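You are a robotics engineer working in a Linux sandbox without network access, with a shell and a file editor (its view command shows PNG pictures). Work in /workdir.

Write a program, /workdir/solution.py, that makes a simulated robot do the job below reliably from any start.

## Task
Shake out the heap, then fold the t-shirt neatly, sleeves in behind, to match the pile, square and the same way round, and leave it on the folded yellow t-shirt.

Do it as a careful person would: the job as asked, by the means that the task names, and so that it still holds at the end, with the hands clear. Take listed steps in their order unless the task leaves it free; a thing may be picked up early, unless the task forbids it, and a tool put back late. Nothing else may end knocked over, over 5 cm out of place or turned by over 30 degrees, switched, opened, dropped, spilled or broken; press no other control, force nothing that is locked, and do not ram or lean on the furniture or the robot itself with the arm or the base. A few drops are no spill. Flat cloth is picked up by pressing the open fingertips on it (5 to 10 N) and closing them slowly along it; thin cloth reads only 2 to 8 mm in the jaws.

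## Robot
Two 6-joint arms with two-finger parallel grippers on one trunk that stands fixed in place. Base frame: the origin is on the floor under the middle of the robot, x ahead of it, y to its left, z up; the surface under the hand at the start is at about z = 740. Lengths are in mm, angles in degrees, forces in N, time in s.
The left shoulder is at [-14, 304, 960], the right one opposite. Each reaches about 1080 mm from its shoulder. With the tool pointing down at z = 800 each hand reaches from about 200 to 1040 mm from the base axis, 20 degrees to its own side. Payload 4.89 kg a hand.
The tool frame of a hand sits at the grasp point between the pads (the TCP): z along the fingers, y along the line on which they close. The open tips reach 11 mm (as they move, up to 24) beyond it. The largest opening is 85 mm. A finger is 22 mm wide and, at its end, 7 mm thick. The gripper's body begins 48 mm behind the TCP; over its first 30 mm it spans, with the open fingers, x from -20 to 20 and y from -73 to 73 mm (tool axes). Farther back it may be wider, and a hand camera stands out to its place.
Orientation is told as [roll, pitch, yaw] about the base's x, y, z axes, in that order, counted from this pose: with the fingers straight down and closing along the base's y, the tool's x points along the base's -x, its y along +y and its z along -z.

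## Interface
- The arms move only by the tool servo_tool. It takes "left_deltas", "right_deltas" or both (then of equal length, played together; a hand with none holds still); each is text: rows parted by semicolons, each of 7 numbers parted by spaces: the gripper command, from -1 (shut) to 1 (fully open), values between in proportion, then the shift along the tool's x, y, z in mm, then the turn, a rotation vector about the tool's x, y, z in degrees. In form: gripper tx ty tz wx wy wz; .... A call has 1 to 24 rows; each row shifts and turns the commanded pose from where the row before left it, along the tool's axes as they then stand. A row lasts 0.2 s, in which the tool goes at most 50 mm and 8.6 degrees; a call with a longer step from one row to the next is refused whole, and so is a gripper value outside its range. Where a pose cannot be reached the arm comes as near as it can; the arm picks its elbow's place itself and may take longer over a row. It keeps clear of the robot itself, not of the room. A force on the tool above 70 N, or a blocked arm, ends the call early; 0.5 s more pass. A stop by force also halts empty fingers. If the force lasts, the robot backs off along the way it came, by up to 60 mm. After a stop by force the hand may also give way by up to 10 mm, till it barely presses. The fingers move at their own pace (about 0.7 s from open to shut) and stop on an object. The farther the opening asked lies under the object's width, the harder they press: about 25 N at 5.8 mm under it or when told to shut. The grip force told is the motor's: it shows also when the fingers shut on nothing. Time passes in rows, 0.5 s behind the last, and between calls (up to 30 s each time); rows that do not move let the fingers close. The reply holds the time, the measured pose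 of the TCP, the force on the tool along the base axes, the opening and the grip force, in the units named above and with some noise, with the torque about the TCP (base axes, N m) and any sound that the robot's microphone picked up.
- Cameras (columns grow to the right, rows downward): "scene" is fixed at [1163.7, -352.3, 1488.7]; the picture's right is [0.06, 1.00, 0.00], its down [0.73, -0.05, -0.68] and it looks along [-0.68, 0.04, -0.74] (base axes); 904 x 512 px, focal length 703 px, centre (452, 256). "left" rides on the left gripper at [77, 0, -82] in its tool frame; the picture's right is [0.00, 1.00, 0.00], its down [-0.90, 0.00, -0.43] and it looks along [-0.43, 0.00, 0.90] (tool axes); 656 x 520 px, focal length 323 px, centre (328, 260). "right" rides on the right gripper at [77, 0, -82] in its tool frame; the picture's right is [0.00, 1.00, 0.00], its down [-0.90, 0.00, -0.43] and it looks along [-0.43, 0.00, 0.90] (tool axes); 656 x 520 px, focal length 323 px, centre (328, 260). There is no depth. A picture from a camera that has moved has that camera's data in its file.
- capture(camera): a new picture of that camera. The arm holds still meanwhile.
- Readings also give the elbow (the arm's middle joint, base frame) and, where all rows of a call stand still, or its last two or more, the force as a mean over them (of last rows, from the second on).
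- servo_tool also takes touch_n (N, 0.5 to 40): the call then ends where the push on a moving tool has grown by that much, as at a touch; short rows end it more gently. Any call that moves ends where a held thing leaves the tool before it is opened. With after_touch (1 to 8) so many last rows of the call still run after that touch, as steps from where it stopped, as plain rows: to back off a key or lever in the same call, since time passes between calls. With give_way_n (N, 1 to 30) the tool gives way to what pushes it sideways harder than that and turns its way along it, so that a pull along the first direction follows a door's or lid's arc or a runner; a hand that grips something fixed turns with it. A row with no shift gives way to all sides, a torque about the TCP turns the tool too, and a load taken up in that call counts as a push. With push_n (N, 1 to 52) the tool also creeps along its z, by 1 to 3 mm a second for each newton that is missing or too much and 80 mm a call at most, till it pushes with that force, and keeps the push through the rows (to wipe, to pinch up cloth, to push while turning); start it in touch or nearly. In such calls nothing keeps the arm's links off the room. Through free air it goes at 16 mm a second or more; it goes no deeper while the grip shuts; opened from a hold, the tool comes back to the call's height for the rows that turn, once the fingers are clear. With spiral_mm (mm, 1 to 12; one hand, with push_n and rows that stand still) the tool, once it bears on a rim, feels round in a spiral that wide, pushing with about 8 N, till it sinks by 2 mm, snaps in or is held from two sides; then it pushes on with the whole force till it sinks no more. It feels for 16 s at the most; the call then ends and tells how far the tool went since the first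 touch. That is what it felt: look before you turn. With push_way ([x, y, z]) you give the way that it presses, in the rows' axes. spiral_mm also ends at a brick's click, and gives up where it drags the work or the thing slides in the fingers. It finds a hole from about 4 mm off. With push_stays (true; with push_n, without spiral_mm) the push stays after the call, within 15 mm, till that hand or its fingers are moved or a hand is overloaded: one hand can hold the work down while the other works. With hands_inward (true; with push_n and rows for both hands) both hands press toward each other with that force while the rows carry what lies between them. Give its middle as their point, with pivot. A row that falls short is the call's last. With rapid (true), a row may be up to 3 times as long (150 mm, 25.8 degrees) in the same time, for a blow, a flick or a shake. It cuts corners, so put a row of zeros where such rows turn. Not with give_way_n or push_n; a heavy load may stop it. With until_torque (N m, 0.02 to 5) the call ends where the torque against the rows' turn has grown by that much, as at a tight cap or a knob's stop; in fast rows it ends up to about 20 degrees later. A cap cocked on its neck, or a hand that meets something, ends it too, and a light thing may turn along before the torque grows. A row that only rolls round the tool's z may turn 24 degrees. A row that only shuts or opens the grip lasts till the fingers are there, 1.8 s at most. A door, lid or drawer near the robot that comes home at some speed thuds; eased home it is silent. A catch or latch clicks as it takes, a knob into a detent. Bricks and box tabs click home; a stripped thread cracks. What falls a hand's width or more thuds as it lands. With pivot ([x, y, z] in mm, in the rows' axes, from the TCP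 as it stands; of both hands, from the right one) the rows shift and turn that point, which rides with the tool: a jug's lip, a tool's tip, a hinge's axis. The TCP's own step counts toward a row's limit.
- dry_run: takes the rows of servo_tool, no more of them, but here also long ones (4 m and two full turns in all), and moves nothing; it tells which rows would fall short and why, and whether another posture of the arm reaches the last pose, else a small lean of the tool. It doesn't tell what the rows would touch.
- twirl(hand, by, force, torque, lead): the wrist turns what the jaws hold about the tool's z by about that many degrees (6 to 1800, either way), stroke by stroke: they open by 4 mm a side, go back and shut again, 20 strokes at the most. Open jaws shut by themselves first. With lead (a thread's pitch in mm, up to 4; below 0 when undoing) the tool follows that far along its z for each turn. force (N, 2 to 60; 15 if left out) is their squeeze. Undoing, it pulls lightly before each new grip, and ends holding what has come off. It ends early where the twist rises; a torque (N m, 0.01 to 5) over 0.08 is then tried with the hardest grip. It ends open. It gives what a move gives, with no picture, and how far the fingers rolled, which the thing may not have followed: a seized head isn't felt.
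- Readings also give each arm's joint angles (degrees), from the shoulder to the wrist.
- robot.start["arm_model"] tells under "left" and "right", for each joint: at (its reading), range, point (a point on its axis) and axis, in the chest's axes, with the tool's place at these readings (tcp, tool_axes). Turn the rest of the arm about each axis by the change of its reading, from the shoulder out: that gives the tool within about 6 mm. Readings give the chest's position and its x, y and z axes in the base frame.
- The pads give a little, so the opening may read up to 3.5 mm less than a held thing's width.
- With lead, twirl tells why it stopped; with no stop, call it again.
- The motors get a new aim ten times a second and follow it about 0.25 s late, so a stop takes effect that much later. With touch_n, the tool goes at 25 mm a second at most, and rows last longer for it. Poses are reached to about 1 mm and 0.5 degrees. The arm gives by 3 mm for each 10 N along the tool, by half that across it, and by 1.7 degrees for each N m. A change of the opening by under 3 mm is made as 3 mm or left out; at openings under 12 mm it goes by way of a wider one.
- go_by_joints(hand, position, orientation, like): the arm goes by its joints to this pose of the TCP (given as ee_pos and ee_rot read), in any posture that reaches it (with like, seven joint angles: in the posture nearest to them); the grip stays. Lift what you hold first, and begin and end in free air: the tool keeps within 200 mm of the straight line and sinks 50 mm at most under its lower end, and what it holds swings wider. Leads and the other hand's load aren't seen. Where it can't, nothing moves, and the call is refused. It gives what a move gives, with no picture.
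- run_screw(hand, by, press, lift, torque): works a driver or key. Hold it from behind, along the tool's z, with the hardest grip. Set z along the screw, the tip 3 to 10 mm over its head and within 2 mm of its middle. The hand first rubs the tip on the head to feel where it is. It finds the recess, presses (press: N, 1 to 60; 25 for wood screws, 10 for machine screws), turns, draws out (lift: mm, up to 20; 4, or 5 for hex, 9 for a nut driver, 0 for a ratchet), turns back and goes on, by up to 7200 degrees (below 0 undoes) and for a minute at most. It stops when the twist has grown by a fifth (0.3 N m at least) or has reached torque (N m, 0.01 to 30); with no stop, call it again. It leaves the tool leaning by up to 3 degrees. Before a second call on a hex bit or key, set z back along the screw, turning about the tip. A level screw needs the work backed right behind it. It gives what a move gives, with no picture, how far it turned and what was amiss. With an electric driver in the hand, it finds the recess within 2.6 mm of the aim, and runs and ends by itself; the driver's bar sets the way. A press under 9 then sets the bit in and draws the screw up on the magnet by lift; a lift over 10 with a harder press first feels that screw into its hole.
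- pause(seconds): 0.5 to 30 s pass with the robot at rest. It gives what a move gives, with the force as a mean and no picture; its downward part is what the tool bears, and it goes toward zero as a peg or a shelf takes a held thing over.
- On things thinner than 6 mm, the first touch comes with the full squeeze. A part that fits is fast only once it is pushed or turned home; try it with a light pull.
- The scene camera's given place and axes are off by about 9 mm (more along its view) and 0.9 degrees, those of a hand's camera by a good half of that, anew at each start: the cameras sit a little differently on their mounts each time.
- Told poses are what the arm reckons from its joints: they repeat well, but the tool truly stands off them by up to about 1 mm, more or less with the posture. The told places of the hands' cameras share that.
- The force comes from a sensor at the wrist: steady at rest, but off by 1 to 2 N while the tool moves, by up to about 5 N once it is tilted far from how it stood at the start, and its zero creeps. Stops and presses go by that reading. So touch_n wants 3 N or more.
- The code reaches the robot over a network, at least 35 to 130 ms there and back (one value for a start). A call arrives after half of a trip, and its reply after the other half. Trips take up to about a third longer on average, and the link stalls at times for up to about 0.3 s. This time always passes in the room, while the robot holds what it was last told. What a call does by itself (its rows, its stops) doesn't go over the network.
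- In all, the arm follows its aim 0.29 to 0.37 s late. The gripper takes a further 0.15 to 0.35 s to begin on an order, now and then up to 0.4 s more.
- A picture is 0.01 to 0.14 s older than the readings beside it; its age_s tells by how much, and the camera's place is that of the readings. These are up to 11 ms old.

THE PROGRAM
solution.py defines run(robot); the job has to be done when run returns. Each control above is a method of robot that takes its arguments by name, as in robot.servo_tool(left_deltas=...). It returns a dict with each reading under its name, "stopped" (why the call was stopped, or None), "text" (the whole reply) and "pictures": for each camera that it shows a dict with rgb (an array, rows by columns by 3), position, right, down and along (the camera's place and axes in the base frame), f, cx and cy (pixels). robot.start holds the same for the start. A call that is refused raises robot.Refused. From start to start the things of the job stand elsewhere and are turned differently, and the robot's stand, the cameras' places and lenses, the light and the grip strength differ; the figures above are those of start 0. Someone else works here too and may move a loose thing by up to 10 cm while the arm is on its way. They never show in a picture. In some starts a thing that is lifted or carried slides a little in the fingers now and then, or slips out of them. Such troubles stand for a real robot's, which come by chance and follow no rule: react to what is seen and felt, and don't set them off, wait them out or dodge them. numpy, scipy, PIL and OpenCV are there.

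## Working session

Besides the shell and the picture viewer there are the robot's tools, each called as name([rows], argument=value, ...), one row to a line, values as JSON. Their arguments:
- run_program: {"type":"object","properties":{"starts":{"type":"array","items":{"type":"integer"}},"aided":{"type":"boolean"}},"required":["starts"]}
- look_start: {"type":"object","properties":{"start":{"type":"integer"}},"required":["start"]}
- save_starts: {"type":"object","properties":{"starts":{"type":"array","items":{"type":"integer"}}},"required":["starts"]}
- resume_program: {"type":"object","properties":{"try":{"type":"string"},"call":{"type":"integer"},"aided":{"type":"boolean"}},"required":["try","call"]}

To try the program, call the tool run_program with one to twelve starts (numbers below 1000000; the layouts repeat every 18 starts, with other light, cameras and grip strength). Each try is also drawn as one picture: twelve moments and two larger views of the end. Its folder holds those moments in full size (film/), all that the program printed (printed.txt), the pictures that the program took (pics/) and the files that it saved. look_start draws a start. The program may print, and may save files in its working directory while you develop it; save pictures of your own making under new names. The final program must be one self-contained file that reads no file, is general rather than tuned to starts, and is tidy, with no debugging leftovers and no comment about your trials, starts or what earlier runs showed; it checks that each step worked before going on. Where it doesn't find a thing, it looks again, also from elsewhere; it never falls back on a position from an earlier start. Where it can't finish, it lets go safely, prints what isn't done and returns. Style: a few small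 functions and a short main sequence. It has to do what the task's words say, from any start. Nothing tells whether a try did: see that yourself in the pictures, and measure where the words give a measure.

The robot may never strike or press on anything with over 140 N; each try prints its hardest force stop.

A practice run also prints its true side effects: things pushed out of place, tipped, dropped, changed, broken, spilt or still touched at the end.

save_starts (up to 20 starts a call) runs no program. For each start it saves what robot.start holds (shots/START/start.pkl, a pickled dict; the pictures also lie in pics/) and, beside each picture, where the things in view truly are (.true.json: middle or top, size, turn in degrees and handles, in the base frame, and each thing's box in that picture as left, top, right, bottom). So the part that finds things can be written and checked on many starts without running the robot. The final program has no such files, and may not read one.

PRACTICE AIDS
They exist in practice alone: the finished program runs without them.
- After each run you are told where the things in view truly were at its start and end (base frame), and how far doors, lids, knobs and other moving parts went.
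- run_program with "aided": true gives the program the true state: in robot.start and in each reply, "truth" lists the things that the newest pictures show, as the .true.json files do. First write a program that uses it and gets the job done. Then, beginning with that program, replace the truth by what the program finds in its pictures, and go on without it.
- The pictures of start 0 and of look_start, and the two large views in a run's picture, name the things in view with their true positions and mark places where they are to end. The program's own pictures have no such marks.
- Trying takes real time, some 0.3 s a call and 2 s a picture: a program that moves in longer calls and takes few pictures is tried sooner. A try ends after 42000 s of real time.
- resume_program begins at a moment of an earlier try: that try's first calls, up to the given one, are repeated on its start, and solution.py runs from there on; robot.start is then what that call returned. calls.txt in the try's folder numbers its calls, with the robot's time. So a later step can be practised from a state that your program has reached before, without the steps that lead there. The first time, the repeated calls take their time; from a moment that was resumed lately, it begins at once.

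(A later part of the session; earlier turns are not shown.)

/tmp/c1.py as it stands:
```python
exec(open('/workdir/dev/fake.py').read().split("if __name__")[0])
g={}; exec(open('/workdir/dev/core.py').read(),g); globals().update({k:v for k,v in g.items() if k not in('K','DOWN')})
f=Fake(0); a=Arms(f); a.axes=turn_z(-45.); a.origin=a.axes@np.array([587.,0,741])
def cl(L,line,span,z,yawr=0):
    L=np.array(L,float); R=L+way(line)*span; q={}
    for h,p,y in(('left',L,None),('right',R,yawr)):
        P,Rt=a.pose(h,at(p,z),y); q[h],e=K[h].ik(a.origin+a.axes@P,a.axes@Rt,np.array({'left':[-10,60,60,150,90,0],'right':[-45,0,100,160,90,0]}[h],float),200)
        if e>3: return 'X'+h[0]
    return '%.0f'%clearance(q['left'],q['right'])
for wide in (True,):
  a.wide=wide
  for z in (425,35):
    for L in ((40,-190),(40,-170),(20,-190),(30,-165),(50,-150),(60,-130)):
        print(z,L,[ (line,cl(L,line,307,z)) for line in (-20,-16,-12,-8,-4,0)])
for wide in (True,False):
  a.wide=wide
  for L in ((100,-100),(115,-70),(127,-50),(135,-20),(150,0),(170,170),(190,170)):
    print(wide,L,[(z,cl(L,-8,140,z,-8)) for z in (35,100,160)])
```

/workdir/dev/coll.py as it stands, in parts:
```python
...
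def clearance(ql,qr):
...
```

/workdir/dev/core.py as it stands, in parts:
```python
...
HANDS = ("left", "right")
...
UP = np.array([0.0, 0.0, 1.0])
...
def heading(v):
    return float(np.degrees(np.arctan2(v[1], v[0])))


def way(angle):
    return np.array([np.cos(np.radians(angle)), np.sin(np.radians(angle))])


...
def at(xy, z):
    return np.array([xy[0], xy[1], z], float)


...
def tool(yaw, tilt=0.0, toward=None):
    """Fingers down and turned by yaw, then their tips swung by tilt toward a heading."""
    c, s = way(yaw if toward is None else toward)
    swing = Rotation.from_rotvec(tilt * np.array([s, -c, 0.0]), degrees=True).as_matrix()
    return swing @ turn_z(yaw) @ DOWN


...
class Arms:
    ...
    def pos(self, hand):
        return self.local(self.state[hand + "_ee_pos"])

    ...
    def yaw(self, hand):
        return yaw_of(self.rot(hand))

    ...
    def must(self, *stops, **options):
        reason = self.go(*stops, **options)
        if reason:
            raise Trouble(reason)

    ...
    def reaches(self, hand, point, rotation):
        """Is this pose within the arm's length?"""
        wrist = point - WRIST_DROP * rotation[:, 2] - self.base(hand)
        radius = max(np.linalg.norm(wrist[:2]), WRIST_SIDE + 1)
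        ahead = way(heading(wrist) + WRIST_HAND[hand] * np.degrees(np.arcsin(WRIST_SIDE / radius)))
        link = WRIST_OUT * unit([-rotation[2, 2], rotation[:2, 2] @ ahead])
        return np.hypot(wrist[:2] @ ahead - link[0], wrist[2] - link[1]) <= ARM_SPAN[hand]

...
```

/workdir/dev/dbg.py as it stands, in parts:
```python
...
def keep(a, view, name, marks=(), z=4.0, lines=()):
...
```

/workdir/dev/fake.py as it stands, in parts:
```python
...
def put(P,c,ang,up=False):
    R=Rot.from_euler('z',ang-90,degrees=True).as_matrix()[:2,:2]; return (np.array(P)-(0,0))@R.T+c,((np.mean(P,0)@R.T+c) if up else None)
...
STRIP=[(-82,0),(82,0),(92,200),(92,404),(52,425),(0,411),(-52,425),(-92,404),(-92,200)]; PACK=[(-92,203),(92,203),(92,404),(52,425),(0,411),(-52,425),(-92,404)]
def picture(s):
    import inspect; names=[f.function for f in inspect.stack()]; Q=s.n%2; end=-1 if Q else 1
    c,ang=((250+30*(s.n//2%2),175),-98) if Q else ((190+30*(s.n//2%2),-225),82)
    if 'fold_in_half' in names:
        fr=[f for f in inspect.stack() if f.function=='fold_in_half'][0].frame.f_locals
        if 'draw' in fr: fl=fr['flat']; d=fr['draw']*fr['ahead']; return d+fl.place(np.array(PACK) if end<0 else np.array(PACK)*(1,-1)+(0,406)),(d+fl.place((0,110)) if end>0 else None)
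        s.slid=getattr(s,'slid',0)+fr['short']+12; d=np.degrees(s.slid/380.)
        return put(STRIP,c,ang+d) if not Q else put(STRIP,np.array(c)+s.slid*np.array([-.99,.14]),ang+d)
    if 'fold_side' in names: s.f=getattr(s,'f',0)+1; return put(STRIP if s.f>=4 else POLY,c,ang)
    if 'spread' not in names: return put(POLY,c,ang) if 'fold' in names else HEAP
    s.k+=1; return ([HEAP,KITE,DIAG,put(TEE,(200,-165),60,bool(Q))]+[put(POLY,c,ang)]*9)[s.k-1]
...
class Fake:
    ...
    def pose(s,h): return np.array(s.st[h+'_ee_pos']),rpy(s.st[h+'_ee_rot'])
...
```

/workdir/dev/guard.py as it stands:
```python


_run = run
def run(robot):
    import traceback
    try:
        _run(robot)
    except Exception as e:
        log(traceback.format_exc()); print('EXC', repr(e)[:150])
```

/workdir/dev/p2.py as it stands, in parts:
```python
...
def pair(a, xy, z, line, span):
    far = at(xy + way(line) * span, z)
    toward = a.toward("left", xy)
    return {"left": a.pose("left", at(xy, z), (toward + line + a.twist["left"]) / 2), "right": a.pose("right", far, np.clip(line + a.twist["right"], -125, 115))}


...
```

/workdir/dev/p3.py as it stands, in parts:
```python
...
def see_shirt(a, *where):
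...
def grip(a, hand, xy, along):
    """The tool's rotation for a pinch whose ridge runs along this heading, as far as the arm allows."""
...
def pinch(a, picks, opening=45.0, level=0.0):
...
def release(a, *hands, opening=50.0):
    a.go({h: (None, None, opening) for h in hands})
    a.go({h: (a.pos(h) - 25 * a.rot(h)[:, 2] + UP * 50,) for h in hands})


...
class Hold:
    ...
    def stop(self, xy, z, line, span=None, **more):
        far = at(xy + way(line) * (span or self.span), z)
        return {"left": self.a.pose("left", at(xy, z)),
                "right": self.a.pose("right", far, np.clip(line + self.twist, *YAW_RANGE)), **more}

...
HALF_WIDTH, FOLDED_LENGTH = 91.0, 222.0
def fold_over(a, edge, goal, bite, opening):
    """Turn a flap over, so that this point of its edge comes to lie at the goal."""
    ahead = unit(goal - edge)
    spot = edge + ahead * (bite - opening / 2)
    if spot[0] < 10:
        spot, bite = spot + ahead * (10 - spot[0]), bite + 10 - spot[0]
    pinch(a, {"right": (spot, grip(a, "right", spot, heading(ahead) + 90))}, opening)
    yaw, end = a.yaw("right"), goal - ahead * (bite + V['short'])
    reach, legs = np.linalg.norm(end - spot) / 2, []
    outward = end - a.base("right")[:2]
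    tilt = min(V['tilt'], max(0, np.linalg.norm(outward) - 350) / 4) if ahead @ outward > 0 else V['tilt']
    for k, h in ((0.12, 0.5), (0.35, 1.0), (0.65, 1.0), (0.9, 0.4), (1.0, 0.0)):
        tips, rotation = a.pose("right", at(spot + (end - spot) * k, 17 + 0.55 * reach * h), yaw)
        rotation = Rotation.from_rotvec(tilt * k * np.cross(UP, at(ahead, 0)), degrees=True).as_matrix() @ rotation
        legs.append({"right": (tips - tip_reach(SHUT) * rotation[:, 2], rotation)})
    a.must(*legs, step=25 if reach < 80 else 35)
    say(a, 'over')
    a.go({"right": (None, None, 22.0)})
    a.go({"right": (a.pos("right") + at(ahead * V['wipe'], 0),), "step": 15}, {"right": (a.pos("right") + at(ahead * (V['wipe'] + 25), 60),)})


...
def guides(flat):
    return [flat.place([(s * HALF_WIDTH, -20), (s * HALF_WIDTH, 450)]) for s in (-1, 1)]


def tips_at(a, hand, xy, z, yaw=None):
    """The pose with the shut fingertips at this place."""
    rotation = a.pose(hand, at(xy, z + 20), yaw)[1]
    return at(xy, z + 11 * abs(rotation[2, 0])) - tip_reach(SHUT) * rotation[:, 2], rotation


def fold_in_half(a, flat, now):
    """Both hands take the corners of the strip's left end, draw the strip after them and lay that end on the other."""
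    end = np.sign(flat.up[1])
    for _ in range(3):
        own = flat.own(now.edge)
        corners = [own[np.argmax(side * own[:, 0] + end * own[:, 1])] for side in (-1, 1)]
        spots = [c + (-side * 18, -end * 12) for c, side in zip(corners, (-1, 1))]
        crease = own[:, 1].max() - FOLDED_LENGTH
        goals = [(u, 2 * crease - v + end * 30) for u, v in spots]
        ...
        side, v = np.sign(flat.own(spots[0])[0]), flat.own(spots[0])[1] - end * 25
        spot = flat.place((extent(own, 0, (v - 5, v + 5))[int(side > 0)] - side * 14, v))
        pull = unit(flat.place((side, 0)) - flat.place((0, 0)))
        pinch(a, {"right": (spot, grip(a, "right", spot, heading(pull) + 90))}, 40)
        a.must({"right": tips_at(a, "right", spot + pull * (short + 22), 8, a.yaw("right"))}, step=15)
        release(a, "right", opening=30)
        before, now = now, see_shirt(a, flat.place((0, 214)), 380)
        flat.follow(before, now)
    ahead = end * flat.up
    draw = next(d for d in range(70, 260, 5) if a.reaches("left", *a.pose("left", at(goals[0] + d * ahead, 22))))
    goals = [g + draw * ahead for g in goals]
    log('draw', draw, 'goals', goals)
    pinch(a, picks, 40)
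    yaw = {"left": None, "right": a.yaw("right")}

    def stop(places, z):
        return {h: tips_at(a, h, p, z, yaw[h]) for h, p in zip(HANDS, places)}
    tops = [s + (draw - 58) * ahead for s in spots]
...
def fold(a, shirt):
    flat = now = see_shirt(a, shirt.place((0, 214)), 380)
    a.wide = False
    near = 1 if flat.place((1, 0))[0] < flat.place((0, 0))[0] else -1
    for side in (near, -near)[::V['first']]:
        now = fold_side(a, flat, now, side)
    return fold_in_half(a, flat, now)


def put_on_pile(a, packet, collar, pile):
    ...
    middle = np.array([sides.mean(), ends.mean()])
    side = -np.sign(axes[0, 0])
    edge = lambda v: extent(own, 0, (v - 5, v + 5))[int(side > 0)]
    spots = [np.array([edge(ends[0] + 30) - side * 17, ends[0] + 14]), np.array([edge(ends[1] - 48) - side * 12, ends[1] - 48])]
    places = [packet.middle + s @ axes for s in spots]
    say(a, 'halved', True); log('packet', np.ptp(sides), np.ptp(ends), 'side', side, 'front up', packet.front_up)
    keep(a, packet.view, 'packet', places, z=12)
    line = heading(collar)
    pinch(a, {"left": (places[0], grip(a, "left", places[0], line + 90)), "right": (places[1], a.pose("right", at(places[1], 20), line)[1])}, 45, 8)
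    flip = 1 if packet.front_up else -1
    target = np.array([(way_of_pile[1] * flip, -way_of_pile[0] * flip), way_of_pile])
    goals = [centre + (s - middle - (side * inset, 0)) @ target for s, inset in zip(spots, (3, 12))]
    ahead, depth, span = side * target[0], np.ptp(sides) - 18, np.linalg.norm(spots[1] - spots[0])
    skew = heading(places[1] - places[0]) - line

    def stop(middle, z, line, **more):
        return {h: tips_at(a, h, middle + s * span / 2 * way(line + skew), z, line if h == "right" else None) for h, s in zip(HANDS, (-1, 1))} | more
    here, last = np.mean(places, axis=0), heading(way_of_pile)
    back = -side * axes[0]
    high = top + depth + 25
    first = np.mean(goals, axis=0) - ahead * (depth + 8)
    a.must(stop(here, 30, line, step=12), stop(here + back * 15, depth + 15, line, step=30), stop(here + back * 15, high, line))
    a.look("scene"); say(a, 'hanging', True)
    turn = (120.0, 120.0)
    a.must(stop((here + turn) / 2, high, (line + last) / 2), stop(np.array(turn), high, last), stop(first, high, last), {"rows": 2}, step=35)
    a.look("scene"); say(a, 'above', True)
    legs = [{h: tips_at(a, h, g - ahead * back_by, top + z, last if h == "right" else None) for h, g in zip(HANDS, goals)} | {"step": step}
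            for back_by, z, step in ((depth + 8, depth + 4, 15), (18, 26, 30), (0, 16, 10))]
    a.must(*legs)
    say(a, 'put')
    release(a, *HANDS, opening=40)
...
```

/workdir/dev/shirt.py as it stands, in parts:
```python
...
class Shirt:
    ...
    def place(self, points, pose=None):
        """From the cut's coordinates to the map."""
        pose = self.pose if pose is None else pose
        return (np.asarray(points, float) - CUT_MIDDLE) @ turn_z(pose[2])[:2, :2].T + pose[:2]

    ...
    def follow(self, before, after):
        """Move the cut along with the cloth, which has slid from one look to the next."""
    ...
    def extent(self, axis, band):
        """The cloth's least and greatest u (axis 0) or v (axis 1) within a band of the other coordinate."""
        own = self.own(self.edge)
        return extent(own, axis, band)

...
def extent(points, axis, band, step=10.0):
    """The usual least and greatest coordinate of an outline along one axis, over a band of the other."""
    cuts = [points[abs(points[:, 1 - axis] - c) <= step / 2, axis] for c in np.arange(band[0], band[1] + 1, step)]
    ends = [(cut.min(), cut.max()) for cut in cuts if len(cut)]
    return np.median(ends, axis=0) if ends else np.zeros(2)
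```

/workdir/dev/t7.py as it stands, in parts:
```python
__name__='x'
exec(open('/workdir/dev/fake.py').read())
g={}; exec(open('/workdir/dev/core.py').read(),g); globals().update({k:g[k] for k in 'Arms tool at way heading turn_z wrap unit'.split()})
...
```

```bash
cd /workdir && python3 - <<'E'
s=open('dev/p3.py').read()
def rep(a,b):
    global s
    assert s.count(a)==1,a
    s=s.replace(a,b)
i=s.index("def fold_in_half"); j=s.index("    ahead = end * flat.up")
s=s[:i]+'''def slide_nearer(a, flat, now, near):
    """Draw the strip sideways by its near edge, to where the left hand reaches all along it."""
    for _ in range(3):
        own = flat.own(now.edge)
        spots = [flat.place((extent(own, 0, (v - 5, v + 5))[int(near > 0)] - near * 12, v)) for v in (85, 340)]
        spots = dict(zip(HANDS, sorted(spots, key=lambda p: -p[1])))
        keep(a, now.view, 'slide', spots.values(), lines=guides(flat))
        if max(spot[0] for spot in spots.values()) < 105:
            break
        if not a.reaches("left", *a.pose("left", at(spots["left"], 18))):
            spots = {"right": spots["left"]}
        pinch(a, {h: (spot, grip(a, h, spot, heading(flat.up))) for h, spot in spots.items()}, 40)
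        a.must({h: tips_at(a, h, (min(spot[0], 80 if len(spots) > 1 else 130), spot[1]), 6, a.yaw(h)) for h, spot in spots.items()}, step=15)
        release(a, *spots, opening=40)
        before, now = now, see_shirt(a, flat.place((0, 214)) - (60, 0), 380)
        flat.follow(before, now)
    return now


def fold_in_half(a, flat, now):
    """Both hands take the corners of the strip's left end, draw the strip after them and lay that end on the other."""
    end, own = np.sign(flat.up[1]), flat.own(now.edge)
    corners = [own[np.argmax(side * own[:, 0] + end * own[:, 1])] for side in (-1, 1)]
    spots = [c + (-side * 18, -end * 12) for c, side in zip(corners, (-1, 1))]
    crease = own[:, 1].max() - FOLDED_LENGTH
    goals = [(u, 2 * crease - v + end * 30) for u, v in spots]
    spots, goals = zip(*sorted(zip(flat.place(spots), flat.place(goals)), key=lambda pair: pair[0][0]))
    keep(a, now.view, 'strip', spots + goals, lines=guides(flat))
    picks = {h: (s, grip(a, h, s, heading(flat.up) + 90)) for h, s in zip(HANDS, spots)}
'''+s[j:]
rep("""    draw = next(d for d in range(70, 260, 5) if a.reaches("left", *a.pose("left", at(goals[0] + d * ahead, 22))))""",
    """    draw = max(70, -65 - goals[0][1])""")
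rep("    return fold_in_half(a, flat, now)","    return fold_in_half(a, flat, slide_nearer(a, flat, now, near))")
rep("np.linalg.norm(outward) - 350) / 4)","np.linalg.norm(outward) - 380) / 4)")
open('dev/p3.py','w').write(s)
s=open('dev/fake.py').read()
i=s.index("        s.slid=getattr"); j=s.index("    if 'fold_side' in names")
s=s[:i]+"    if 'slide_nearer' in names: return put(STRIP,(165,c[1]),-90 if Q else 90)\n"+s[j:]
open('dev/fake.py','w').write(s)
E
dev/b.sh dev/core.py dev/shirt.py dev/keys_out.py dev/dbg.py dev/p3.py dev/guard.py; for i in 0 1 6 7 8 9 14 15; do echo == $i; python3 dev/fake.py $i 2>&1 | cut -c1-150 | grep -v "355.\]"; grep -E "draw |short of|packet" /tmp/fk/log.txt; done
```

```text
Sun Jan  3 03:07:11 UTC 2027
== 0
  !! REACH right [ 196. -198.   96.] [-56.  24. 153. 217.  88.  88.] err 0
  !! REACH right [ 196. -198.  110.] [-56.  19. 153. 213.  88.  88.] err 0
  !! CLEAR -3 L[ 82.  90. 102.] R[ 86. -70. 100.]
  !! CLEAR -0 L[82. 90. 41.] R[ 86. -70.  43.]
  !! CLEAR 12 L[82. 90. 16.] R[ 86. -70.  38.]
  !! CLEAR -2 L[82. 90. 16.] R[ 86. -70.  14.]
  !! CLEAR 1 L[81. 91. 27.] R[ 86. -70.  24.]
  !! CLEAR 18 L[ 86.  97. 269.] R[110. -58. 266.]
draw 126.88787329199226 goals [array([ 97.9, -65. ]), array([239.9, -59.1])]
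packet 183.99916636958318 222.02289191278192 side 1.0 front up True
== 1
  !! CLEAR 19 L[ 55. -40. 540.] R[352. -82. 540.]
  !! CLEAR 17 L[ 41.  97. 131.] R[ 99. -54. 136.]
  !! CLEAR 2 L[79. 74. 41.] R[ 84. -84.  43.]
  !! CLEAR 14 L[79. 74. 16.] R[ 84. -84.  38.]
  !! CLEAR -0 L[79. 74. 16.] R[ 84. -84.  14.]
  !! CLEAR 3 L[79. 75. 26.] R[ 84. -84.  24.]
  !! CLEAR 18 L[ 84.  82. 269.] R[108. -72. 266.]
draw 117.86258402850086 goals [array([102.8, -65. ]), array([226.8, -68. ])]
packet 184.0263088588431 220.20411379914094 side 1.0 front up False
== 6
  !! CLEAR -2 L[ 82.  90. 102.] R[ 86. -70. 100.]
  !! CLEAR -0 L[82. 90. 41.] R[ 86. -70.  43.]
  !! CLEAR 12 L[82. 90. 16.] R[ 86. -70.  38.]
  !! CLEAR -2 L[82. 90. 16.] R[ 86. -70.  14.]
  !! CLEAR 1 L[81. 91. 27.] R[ 86. -70.  24.]
  !! CLEAR 20 L[ 86. 102. 269.] R[110. -57. 266.]
draw 126.80795281586131 goals [array([ 97.8, -65. ]), array([239.8, -59.2])]
packet 183.99294891954315 222.04057987776866 side 1.0 front up True
== 7
  !! CLEAR 19 L[ 55. -40. 540.] R[352. -82. 540.]
  !! CLEAR 25 L[ 93. 156.  95.] R[224. 160.  93.]
  !! CLEAR 24 L[ 93. 156.  34.] R[224. 160.  36.]
  !! CLEAR 24 L[ 93. 156.  17.] R[224. 160.  31.]
  !! CLEAR 25 L[ 93. 156.  17.] R[224. 160.  15.]
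  !! CLEAR 24 L[ 93. 157.  32.] R[224. 160.  29.]
  !! CLEAR 25 L[ 92. 194. 168.] R[224. 196. 166.]
  !! CLEAR 17 L[ 41.  97. 131.] R[ 98. -54. 136.]
  !! CLEAR 2 L[79. 74. 41.] R[ 84. -84.  43.]
  !! CLEAR 14 L[79. 74. 16.] R[ 84. -84.  38.]
  !! CLEAR -0 L[79. 74. 16.] R[ 84. -84.  14.]
  !! CLEAR 3 L[79. 75. 26.] R[ 84. -84.  24.]
  !! CLEAR 20 L[ 84.  87. 269.] R[108. -70. 266.]
draw 117.73117209103268 goals [array([102.7, -65. ]), array([224.7, -68.2])]
packet 184.02241324200918 220.16717474556913 side 1.0 front up False
== 8
  !! CLEAR -2 L[ 82.  90. 102.] R[ 86. -70. 100.]
  !! CLEAR -0 L[82. 90. 41.] R[ 86. -70.  43.]
  !! CLEAR 12 L[82. 90. 16.] R[ 86. -70.  38.]
  !! CLEAR -2 L[82. 90. 16.] R[ 86. -70.  14.]
  !! CLEAR 1 L[81. 91. 27.] R[ 86. -70.  24.]
  !! CLEAR 18 L[ 85.  96. 269.] R[111. -58. 266.]
draw 126.84154424612615 goals [array([ 97.9, -65. ]), array([239.9, -59.2])]
packet 183.99996925418975 222.03349240108867 side 1.0 front up True
== 9
  !! CLEAR 19 L[ 55. -40. 540.] R[352. -82. 540.]
  !! REACH right [ 182. -145.   96.] [-49.  24. 154. 217.  88.  88.] err 0
  !! REACH right [ 182. -145.  110.] [-49.  19. 154. 213.  88.  88.] err 0
  !! CLEAR 17 L[ 41.  97. 131.] R[ 99. -54. 136.]
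  !! CLEAR 2 L[79. 74. 41.] R[ 84. -84.  43.]
  !! CLEAR 14 L[79. 74. 16.] R[ 84. -84.  38.]
  !! CLEAR -0 L[79. 74. 16.] R[ 84. -84.  14.]
  !! CLEAR 3 L[79. 75. 27.] R[ 84. -84.  24.]
  !! CLEAR 18 L[ 84.  81. 269.] R[109. -71. 266.]
draw 117.789137273157 goals [array([102.7, -65. ]), array([226.8, -68.1])]
packet 184.02413663624685 220.18670598683477 side 1.0 front up False
== 14
  !! CLEAR -2 L[ 82.  90. 102.] R[ 86. -70. 100.]
  !! CLEAR -0 L[82. 90. 41.] R[ 86. -70.  43.]
  !! CLEAR 12 L[82. 90. 16.] R[ 86. -70.  38.]
  !! CLEAR -2 L[82. 90. 16.] R[ 86. -70.  14.]
  !! CLEAR 1 L[81. 91. 27.] R[ 86. -70.  24.]
  !! CLEAR 18 L[ 85.  96. 269.] R[111. -58. 266.]
draw 126.84656003362198 goals [array([ 97.9, -65. ]), array([239.9, -59.2])]
packet 183.99997116918496 222.03243373724422 side 1.0 front up True
== 15
  !! CLEAR 19 L[ 55. -40. 540.] R[352. -82. 540.]
  !! CLEAR 25 L[ 93. 156.  95.] R[224. 160.  93.]
  !! CLEAR 24 L[ 93. 156.  34.] R[224. 160.  36.]
  !! CLEAR 24 L[ 93. 156.  17.] R[224. 160.  31.]
  !! CLEAR 25 L[ 93. 156.  17.] R[224. 160.  15.]
  !! CLEAR 24 L[ 93. 157.  32.] R[224. 160.  29.]
  !! CLEAR 25 L[ 92. 194. 168.] R[224. 196. 166.]
  !! CLEAR 17 L[ 41.  97. 131.] R[ 98. -54. 136.]
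  !! CLEAR 2 L[79. 74. 41.] R[ 84. -84.  43.]
  !! CLEAR 14 L[79. 74. 16.] R[ 84. -84.  38.]
  !! CLEAR -0 L[79. 74. 16.] R[ 84. -84.  14.]
  !! CLEAR 3 L[79. 75. 27.] R[ 84. -84.  24.]
  !! CLEAR 18 L[ 84.  81. 269.] R[109. -71. 266.]
draw 117.84681747537076 goals [array([102.8, -65. ]), array([224.8, -68.1])]
packet 184.02584363795717 220.19365585838636 side 1.0 front up False
```

```bash
cd /workdir && cat > /tmp/c2.py <<'E'
exec(open('/tmp/c1.py').read().split("for wide")[0])
a.wide=False
def c2(L,R,z,yr,tr=0,tw=90,yl=None):
    q={}
    for h,(P,Rt) in (('left',a.pose('left',at(L,z),yl)),('right',(at(R,z),tool(yr,tr,tw)))):
        q[h],e=K[h].ik(a.origin+a.axes@P,a.axes@Rt,np.array({'left':[-10,60,60,150,90,0],'right':[-45,0,100,160,90,0]}[h],float),200)
        if e>3: return 'X'+h[0]
    return '%.0f'%clearance(q['left'],q['right'])
for L,R in (((82,90),(86,-70)),((110,120),(112,-40))):
  for yl in (None,0):
    for tr in (0,15):
        print(L,yl,tr,[(yr,c2(L,R,16,yr,tr,90,yl)) for yr in (-120,-90,-45,0,20,45,90)])
print('pile')
for L,R in (((120,320),(280,320)),((70,290),(225,350)),((140,380),(290,320))):
    print(L,[(yr,c2(L,R,70,yr,30,heading(np.array(R)-(-248,-255)))) for yr in (-20,0,20,70,90,110)])
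E
python3 /tmp/c2.py
```

```text
(82, 90) None 0 [(-120, '42'), (-90, '11'), (-45, '16'), (0, '31'), (20, '27'), (45, '34'), (90, '65')]
(82, 90) None 15 [(-120, '61'), (-90, '38'), (-45, '44'), (0, '50'), (20, '47'), (45, '53'), (90, '83')]
(82, 90) 0 0 [(-120, '35'), (-90, '2'), (-45, '15'), (0, '25'), (20, '23'), (45, '31'), (90, '60')]
(82, 90) 0 15 [(-120, '56'), (-90, '30'), (-45, '43'), (0, '44'), (20, '43'), (45, '51'), (90, '81')]
(110, 120) None 0 [(-120, '40'), (-90, '7'), (-45, '15'), (0, '27'), (20, '24'), (45, '31'), (90, '62')]
(110, 120) None 15 [(-120, '59'), (-90, '34'), (-45, '43'), (0, '46'), (20, '44'), (45, '51'), (90, '81')]
(110, 120) 0 0 [(-120, '31'), (-90, '-1'), (-45, '15'), (0, '22'), (20, '21'), (45, '30'), (90, '57')]
(110, 120) 0 15 [(-120, '53'), (-90, '27'), (-45, '42'), (0, '42'), (20, '41'), (45, '49'), (90, '80')]
pile
(120, 320) [(-20, '28'), (0, '26'), (20, '34'), (70, '48'), (90, '48'), (110, '48')]
(70, 290) [(-20, '20'), (0, '20'), (20, '20'), (70, '20'), (90, '20'), (110, '20')]
(140, 380) [(-20, '18'), (0, '25'), (20, '45'), (70, '55'), (90, '58'), (110, '67')]
```

```bash
cd /workdir && python3 - <<'E'
s=open('dev/p3.py').read()
def rep(a,b):
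    global s
    assert s.count(a)==1,a
    s=s.replace(a,b)
rep('''"right": (places[1], a.pose("right", at(places[1], 20), line)[1])}, 45, 8)''','''"right": (places[1], tool(line, -14))}, 45, 8)''')
rep("""    a.must(stop(here, 30, line, step=12), stop(here + back * 15, depth + 15, line, step=30), stop(here + back * 15, high, line))
""","""    a.must({**{h: (a.pos(h) + UP * 30,) for h in HANDS}, "step": 12},
           {**{h: (a.pos(h) + at(back * 55, depth),) for h in HANDS}, "step": 30}, {h: (a.pos(h) + at(back * 55, high),) for h in HANDS})
    here = here + back * 55
""")
open('dev/p3.py','w').write(s)
E
dev/b.sh dev/core.py dev/shirt.py dev/keys_out.py dev/dbg.py dev/p3.py dev/guard.py; for i in 0 1 6 9 14 15; do echo == $i; python3 dev/fake.py $i 2>&1 | cut -c1-150 | grep -v "355.\]"; done
```

```text
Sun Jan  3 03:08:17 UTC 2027
== 0
  !! REACH right [ 196. -198.   96.] [-56.  24. 153. 217.  88.  88.] err 0
  !! REACH right [ 196. -198.  110.] [-56.  19. 153. 213.  88.  88.] err 0
  !! REACH left [137.  90. 182.] [ 52.  81.   2. 104.  93.   7.] err 49
  !! REACH left [126.  95. 260.] [52. 78.  2. 97. 92.  5.] err 91
== 1
  !! CLEAR 19 L[ 55. -40. 540.] R[352. -82. 540.]
  !! REACH left [134.  74. 220.] [ 53.  80.   2. 104.  93.   7.] err 54
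  !! REACH left [124.  80. 260.] [ 53.  76.   2. 101.  92.   5.] err 44
== 6
  !! REACH left [137.  90. 182.] [ 52.  81.   2. 104.  93.   7.] err 49
  !! REACH left [125.  99. 260.] [52. 77.  2. 97. 92.  4.] err 79
== 9
  !! CLEAR 19 L[ 55. -40. 540.] R[352. -82. 540.]
  !! REACH right [ 182. -145.   96.] [-49.  24. 154. 217.  88.  88.] err 0
  !! REACH right [ 182. -145.  110.] [-49.  19. 154. 213.  88.  88.] err 0
  !! REACH left [134.  74. 220.] [ 53.  80.   2. 104.  93.   7.] err 54
  !! REACH left [124.  78. 260.] [ 53.  76.   2. 101.  92.   5.] err 52
== 14
  !! REACH left [137.  90. 182.] [ 52.  81.   2. 104.  93.   7.] err 49
  !! REACH left [127.  93. 260.] [52. 78.  2. 97. 92.  5.] err 97
== 15
  !! CLEAR 19 L[ 55. -40. 540.] R[352. -82. 540.]
  !! CLEAR 25 L[ 93. 156.  95.] R[224. 160.  93.]
  !! CLEAR 24 L[ 93. 156.  34.] R[224. 160.  36.]
  !! CLEAR 24 L[ 93. 156.  17.] R[224. 160.  31.]
  !! CLEAR 25 L[ 93. 156.  17.] R[224. 160.  15.]
  !! CLEAR 24 L[ 93. 157.  32.] R[224. 160.  29.]
  !! CLEAR 25 L[ 92. 194. 168.] R[224. 196. 166.]
  !! REACH left [134.  74. 220.] [ 53.  80.   2. 104.  93.   7.] err 54
  !! REACH left [124.  78. 260.] [ 53.  76.   2. 101.  92.   5.] err 52
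```

```bash
cd /workdir && python3 - <<'E'
s=open('dev/p3.py').read()
def rep(a,b):
    global s
    assert s.count(a)==1,a
    s=s.replace(a,b)
rep("""    a.must({**{h: (a.pos(h) + UP * 30,) for h in HANDS}, "step": 12},
           {**{h: (a.pos(h) + at(back * 55, depth),) for h in HANDS}, "step": 30}, {h: (a.pos(h) + at(back * 55, high),) for h in HANDS})
""","""    lifts = [stop(here, 30, line, step=12), stop(here + back * 55, depth, line, step=30), stop(here + back * 55, high, line)]
    a.must(*[{**lift, "right": (lift["right"][0] + at(way(line) * 6, 0),)} for lift in lifts])
""")
open('dev/p3.py','w').write(s)
E
dev/b.sh dev/core.py dev/shirt.py dev/keys_out.py dev/dbg.py dev/p3.py dev/guard.py; for i in 0 1 6 9 14 15; do echo == $i; python3 dev/fake.py $i 2>&1 | cut -c1-150 | grep -v "355.\]"; done
```

```text
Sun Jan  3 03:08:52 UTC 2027
== 0
  !! REACH right [ 196. -198.   96.] [-56.  24. 153. 217.  88.  88.] err 0
  !! REACH right [ 196. -198.  110.] [-56.  19. 153. 213.  88.  88.] err 0
== 1
  !! CLEAR 19 L[ 55. -40. 540.] R[352. -82. 540.]
== 6
== 9
  !! CLEAR 19 L[ 55. -40. 540.] R[352. -82. 540.]
  !! REACH right [ 182. -145.   96.] [-49.  24. 154. 217.  88.  88.] err 0
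  !! REACH right [ 182. -145.  110.] [-49.  19. 154. 213.  88.  88.] err 0
== 14
== 15
  !! CLEAR 19 L[ 55. -40. 540.] R[352. -82. 540.]
  !! CLEAR 25 L[ 93. 156.  95.] R[224. 160.  93.]
  !! CLEAR 24 L[ 93. 156.  34.] R[224. 160.  36.]
  !! CLEAR 24 L[ 93. 156.  17.] R[224. 160.  31.]
  !! CLEAR 25 L[ 93. 156.  17.] R[224. 160.  15.]
  !! CLEAR 24 L[ 93. 157.  32.] R[224. 160.  29.]
  !! CLEAR 25 L[ 92. 194. 168.] R[224. 196. 166.]
```

run_program(starts=[0,1,2,3,4,5,6,7], aided=true)

```text
start 0: the program ran to its end; ended at 213 s after 105 calls; force stops 0; side effects: none; picture: runs/014_start0/film.png
truly, at the start (base frame, mm): yellow pile top [809.0, -281.0, 791.0], turned -128.0 degrees; yellow printed t-shirt middle [572.0, -533.0, 770.0], its own corners (two of the hem, then the upper outer ends) [[627.0, -577.0, 742.0], [584.0, -543.0, 741.0], [618.0, -435.0, 741.0], [561.0, -629.0, 741.0]], the middle of its top edge [529.0, -453.0, 744.0], 20% lying open; folded yellow t-shirt middle [802.0, -282.0, 780.0], turned -127.0 degrees
truly, at the end (base frame, mm): yellow pile top [809.0, -281.0, 791.0], turned -128.0 degrees; yellow printed t-shirt middle [656.0, -605.0, 747.0], its own corners (two of the hem, then the upper outer ends) [[696.0, -359.0, 777.0], [514.0, -513.0, 742.0], [595.0, -828.0, 750.0], [557.0, -626.0, 758.0]], the middle of its top edge [759.0, -764.0, 748.0], 55% lying open; folded yellow t-shirt middle [802.0, -282.0, 780.0], turned -127.0 degrees; folded yellow t-shirt middle [817.0, -283.0, 759.0], turned -130.0 degrees; stock board middle [809.0, -281.0, 744.0], turned -128.0 degrees
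EXC Trouble('the t-shirt did not come to lie flat')

start 1: the program ran to its end; ended at 203 s after 100 calls; force stops 0; side effects: none; picture: runs/014_start1/film.png
truly, at the start (base frame, mm): yellow pile top [831.0, -301.0, 791.0], turned -126.0 degrees; yellow printed t-shirt middle [572.0, -533.0, 770.0], its own corners (two of the hem, then the upper outer ends) [[627.0, -577.0, 742.0], [584.0, -543.0, 741.0], [618.0, -435.0, 741.0], [561.0, -629.0, 741.0]], the middle of its top edge [529.0, -453.0, 744.0], 20% lying open
truly, at the end (base frame, mm): yellow pile top [834.0, -311.0, 791.0], turned -131.0 degrees; yellow printed t-shirt middle [625.0, -609.0, 746.0], its own corners (two of the hem, then the upper outer ends) [[582.0, -663.0, 743.0], [776.0, -829.0, 746.0], [442.0, -772.0, 743.0], [657.0, -339.0, 754.0]], the middle of its top edge [483.0, -513.0, 744.0], 72% lying open; folded yellow t-shirt middle [827.0, -311.0, 780.0], turned -130.0 degrees
EXC Trouble('the t-shirt did not come to lie flat')

start 2: the program ran to its end; ended at 214 s after 100 calls; force stops 0; side effects: none; picture: runs/014_start2/film.png
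truly, at the start (base frame, mm): yellow pile top [853.0, -306.0, 791.0], turned -132.0 degrees; yellow printed t-shirt middle [602.0, -528.0, 770.0], its own corners (two of the hem, then the upper outer ends) [[546.0, -483.0, 742.0], [590.0, -518.0, 741.0], [556.0, -625.0, 741.0], [613.0, -432.0, 741.0]], the middle of its top edge [644.0, -608.0, 744.0], 20% lying open
truly, at the end (base frame, mm): yellow pile top [853.0, -306.0, 791.0], turned -132.0 degrees; yellow printed t-shirt middle [642.0, -589.0, 745.0], its own corners (two of the hem, then the upper outer ends) [[793.0, -822.0, 749.0], [612.0, -654.0, 742.0], [686.0, -390.0, 774.0], [472.0, -757.0, 747.0]], the middle of its top edge [493.0, -495.0, 742.0], 70% lying open
EXC Trouble('the t-shirt did not come to lie flat')

start 3: the program ran to its end; ended at 228 s after 114 calls; force stops 0; side effects: none; picture: runs/014_start3/film.png
truly, at the start (base frame, mm): yellow pile top [831.0, -298.0, 791.0], turned -147.0 degrees; yellow printed t-shirt middle [572.0, -533.0, 770.0], its own corners (two of the hem, then the upper outer ends) [[627.0, -577.0, 742.0], [584.0, -543.0, 741.0], [618.0, -435.0, 741.0], [561.0, -629.0, 741.0]], the middle of its top edge [529.0, -453.0, 744.0], 20% lying open
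truly, at the end (base frame, mm): yellow pile top [831.0, -298.0, 791.0], turned -147.0 degrees; yellow printed t-shirt middle [582.0, -582.0, 746.0], its own corners (two of the hem, then the upper outer ends) [[642.0, -379.0, 748.0], [798.0, -595.0, 763.0], [613.0, -807.0, 741.0], [363.0, -460.0, 744.0]], the middle of its top edge [431.0, -707.0, 746.0], 83% lying open; folded yellow t-shirt middle [825.0, -296.0, 780.0], turned -146.0 degrees
EXC Trouble('the t-shirt did not come to lie flat')

start 4: the program ran to its end; ended at 221 s after 108 calls; force stops 0; side effects: none; picture: runs/014_start4/film.png
truly, at the start (base frame, mm): yellow pile top [811.0, -295.0, 791.0], turned -128.0 degrees; yellow printed t-shirt middle [602.0, -528.0, 770.0], its own corners (two of the hem, then the upper outer ends) [[546.0, -483.0, 742.0], [590.0, -518.0, 741.0], [556.0, -625.0, 741.0], [613.0, -432.0, 741.0]], the middle of its top edge [644.0, -608.0, 744.0], 20% lying open
truly, at the end (base frame, mm): yellow pile top [809.0, -297.0, 791.0], turned -132.0 degrees; yellow printed t-shirt middle [654.0, -648.0, 747.0], its own corners (two of the hem, then the upper outer ends) [[549.0, -639.0, 746.0], [675.0, -398.0, 750.0], [460.0, -549.0, 741.0], [787.0, -879.0, 755.0]], the middle of its top edge [573.0, -788.0, 742.0], 59% lying open; folded yellow t-shirt middle [802.0, -297.0, 780.0], turned -131.0 degrees; folded yellow t-shirt middle [807.0, -304.0, 759.0], turned -132.0 degrees; stock board middle [805.0, -297.0, 744.0], turned -129.0 degrees
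EXC Trouble('the t-shirt did not come to lie flat')

start 5: the program ran to its end; ended at 321 s after 165 calls; force stops 0; side effects: none; picture: runs/014_start5/film.png
truly, at the start (base frame, mm): yellow pile top [834.0, -291.0, 791.0], turned -115.0 degrees; yellow printed t-shirt middle [572.0, -533.0, 770.0], its own corners (two of the hem, then the upper outer ends) [[627.0, -577.0, 742.0], [584.0, -543.0, 741.0], [618.0, -435.0, 741.0], [561.0, -629.0, 741.0]], the middle of its top edge [529.0, -453.0, 744.0], 20% lying open
truly, at the end (base frame, mm): yellow pile top [837.0, -291.0, 791.0], turned -118.0 degrees; yellow printed t-shirt middle [530.0, -531.0, 748.0], its own corners (two of the hem, then the upper outer ends) [[418.0, -737.0, 751.0], [374.0, -624.0, 760.0], [566.0, -478.0, 760.0], [579.0, -445.0, 760.0]], the middle of its top edge [657.0, -387.0, 742.0], 53% lying open; folded yellow t-shirt middle [831.0, -293.0, 780.0], turned -116.0 degrees; folded yellow t-shirt middle [841.0, -292.0, 759.0], turned -117.0 degrees; stock board middle [835.0, -291.0, 744.0], turned -115.0 degrees
EXC Missed('the fingers closed on nothing')

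start 6: the program ran to its end; ended at 246 s after 135 calls; force stops 0; side effects: none; picture: runs/014_start6/film.png
truly, at the start (base frame, mm): yellow pile top [870.0, -299.0, 791.0], turned -159.0 degrees; yellow printed t-shirt middle [572.0, -533.0, 770.0], its own corners (two of the hem, then the upper outer ends) [[627.0, -577.0, 742.0], [584.0, -543.0, 741.0], [618.0, -435.0, 741.0], [561.0, -629.0, 741.0]], the middle of its top edge [529.0, -453.0, 744.0], 20% lying open
truly, at the end (base frame, mm): yellow pile top [870.0, -299.0, 791.0], turned -159.0 degrees; yellow printed t-shirt middle [871.0, -248.0, 803.0], its own corners (two of the hem, then the upper outer ends) [[840.0, -192.0, 791.0], [916.0, -173.0, 800.0], [896.0, -323.0, 791.0], [865.0, -303.0, 797.0]], the middle of its top edge [910.0, -368.0, 792.0], 31% lying open; folded yellow t-shirt middle [864.0, -296.0, 780.0], turned -158.0 degrees; folded yellow t-shirt middle [874.0, -300.0, 759.0], turned -160.0 degrees; stock board middle [870.0, -299.0, 744.0], turned -159.0 degrees

start 7: the program ran to its end; ended at 339 s after 172 calls; force stops 0; side effects: none; picture: runs/014_start7/film.png
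truly, at the start (base frame, mm): yellow pile top [842.0, -306.0, 791.0], turned -152.0 degrees; yellow printed t-shirt middle [572.0, -533.0, 770.0], its own corners (two of the hem, then the upper outer ends) [[627.0, -577.0, 742.0], [584.0, -543.0, 741.0], [618.0, -436.0, 741.0], [561.0, -629.0, 741.0]], the middle of its top edge [529.0, -453.0, 744.0], 20% lying open
truly, at the end (base frame, mm): yellow pile top [842.0, -306.0, 791.0], turned -152.0 degrees; yellow printed t-shirt middle [826.0, -248.0, 803.0], its own corners (two of the hem, then the upper outer ends) [[800.0, -186.0, 751.0], [858.0, -167.0, 798.0], [857.0, -290.0, 794.0], [840.0, -269.0, 793.0]], the middle of its top edge [854.0, -383.0, 792.0], 31% lying open; folded yellow t-shirt middle [835.0, -303.0, 780.0], turned -151.0 degrees; folded yellow t-shirt middle [843.0, -310.0, 759.0], turned -154.0 degrees; stock board middle [842.0, -306.0, 744.0], turned -152.0 degrees
```

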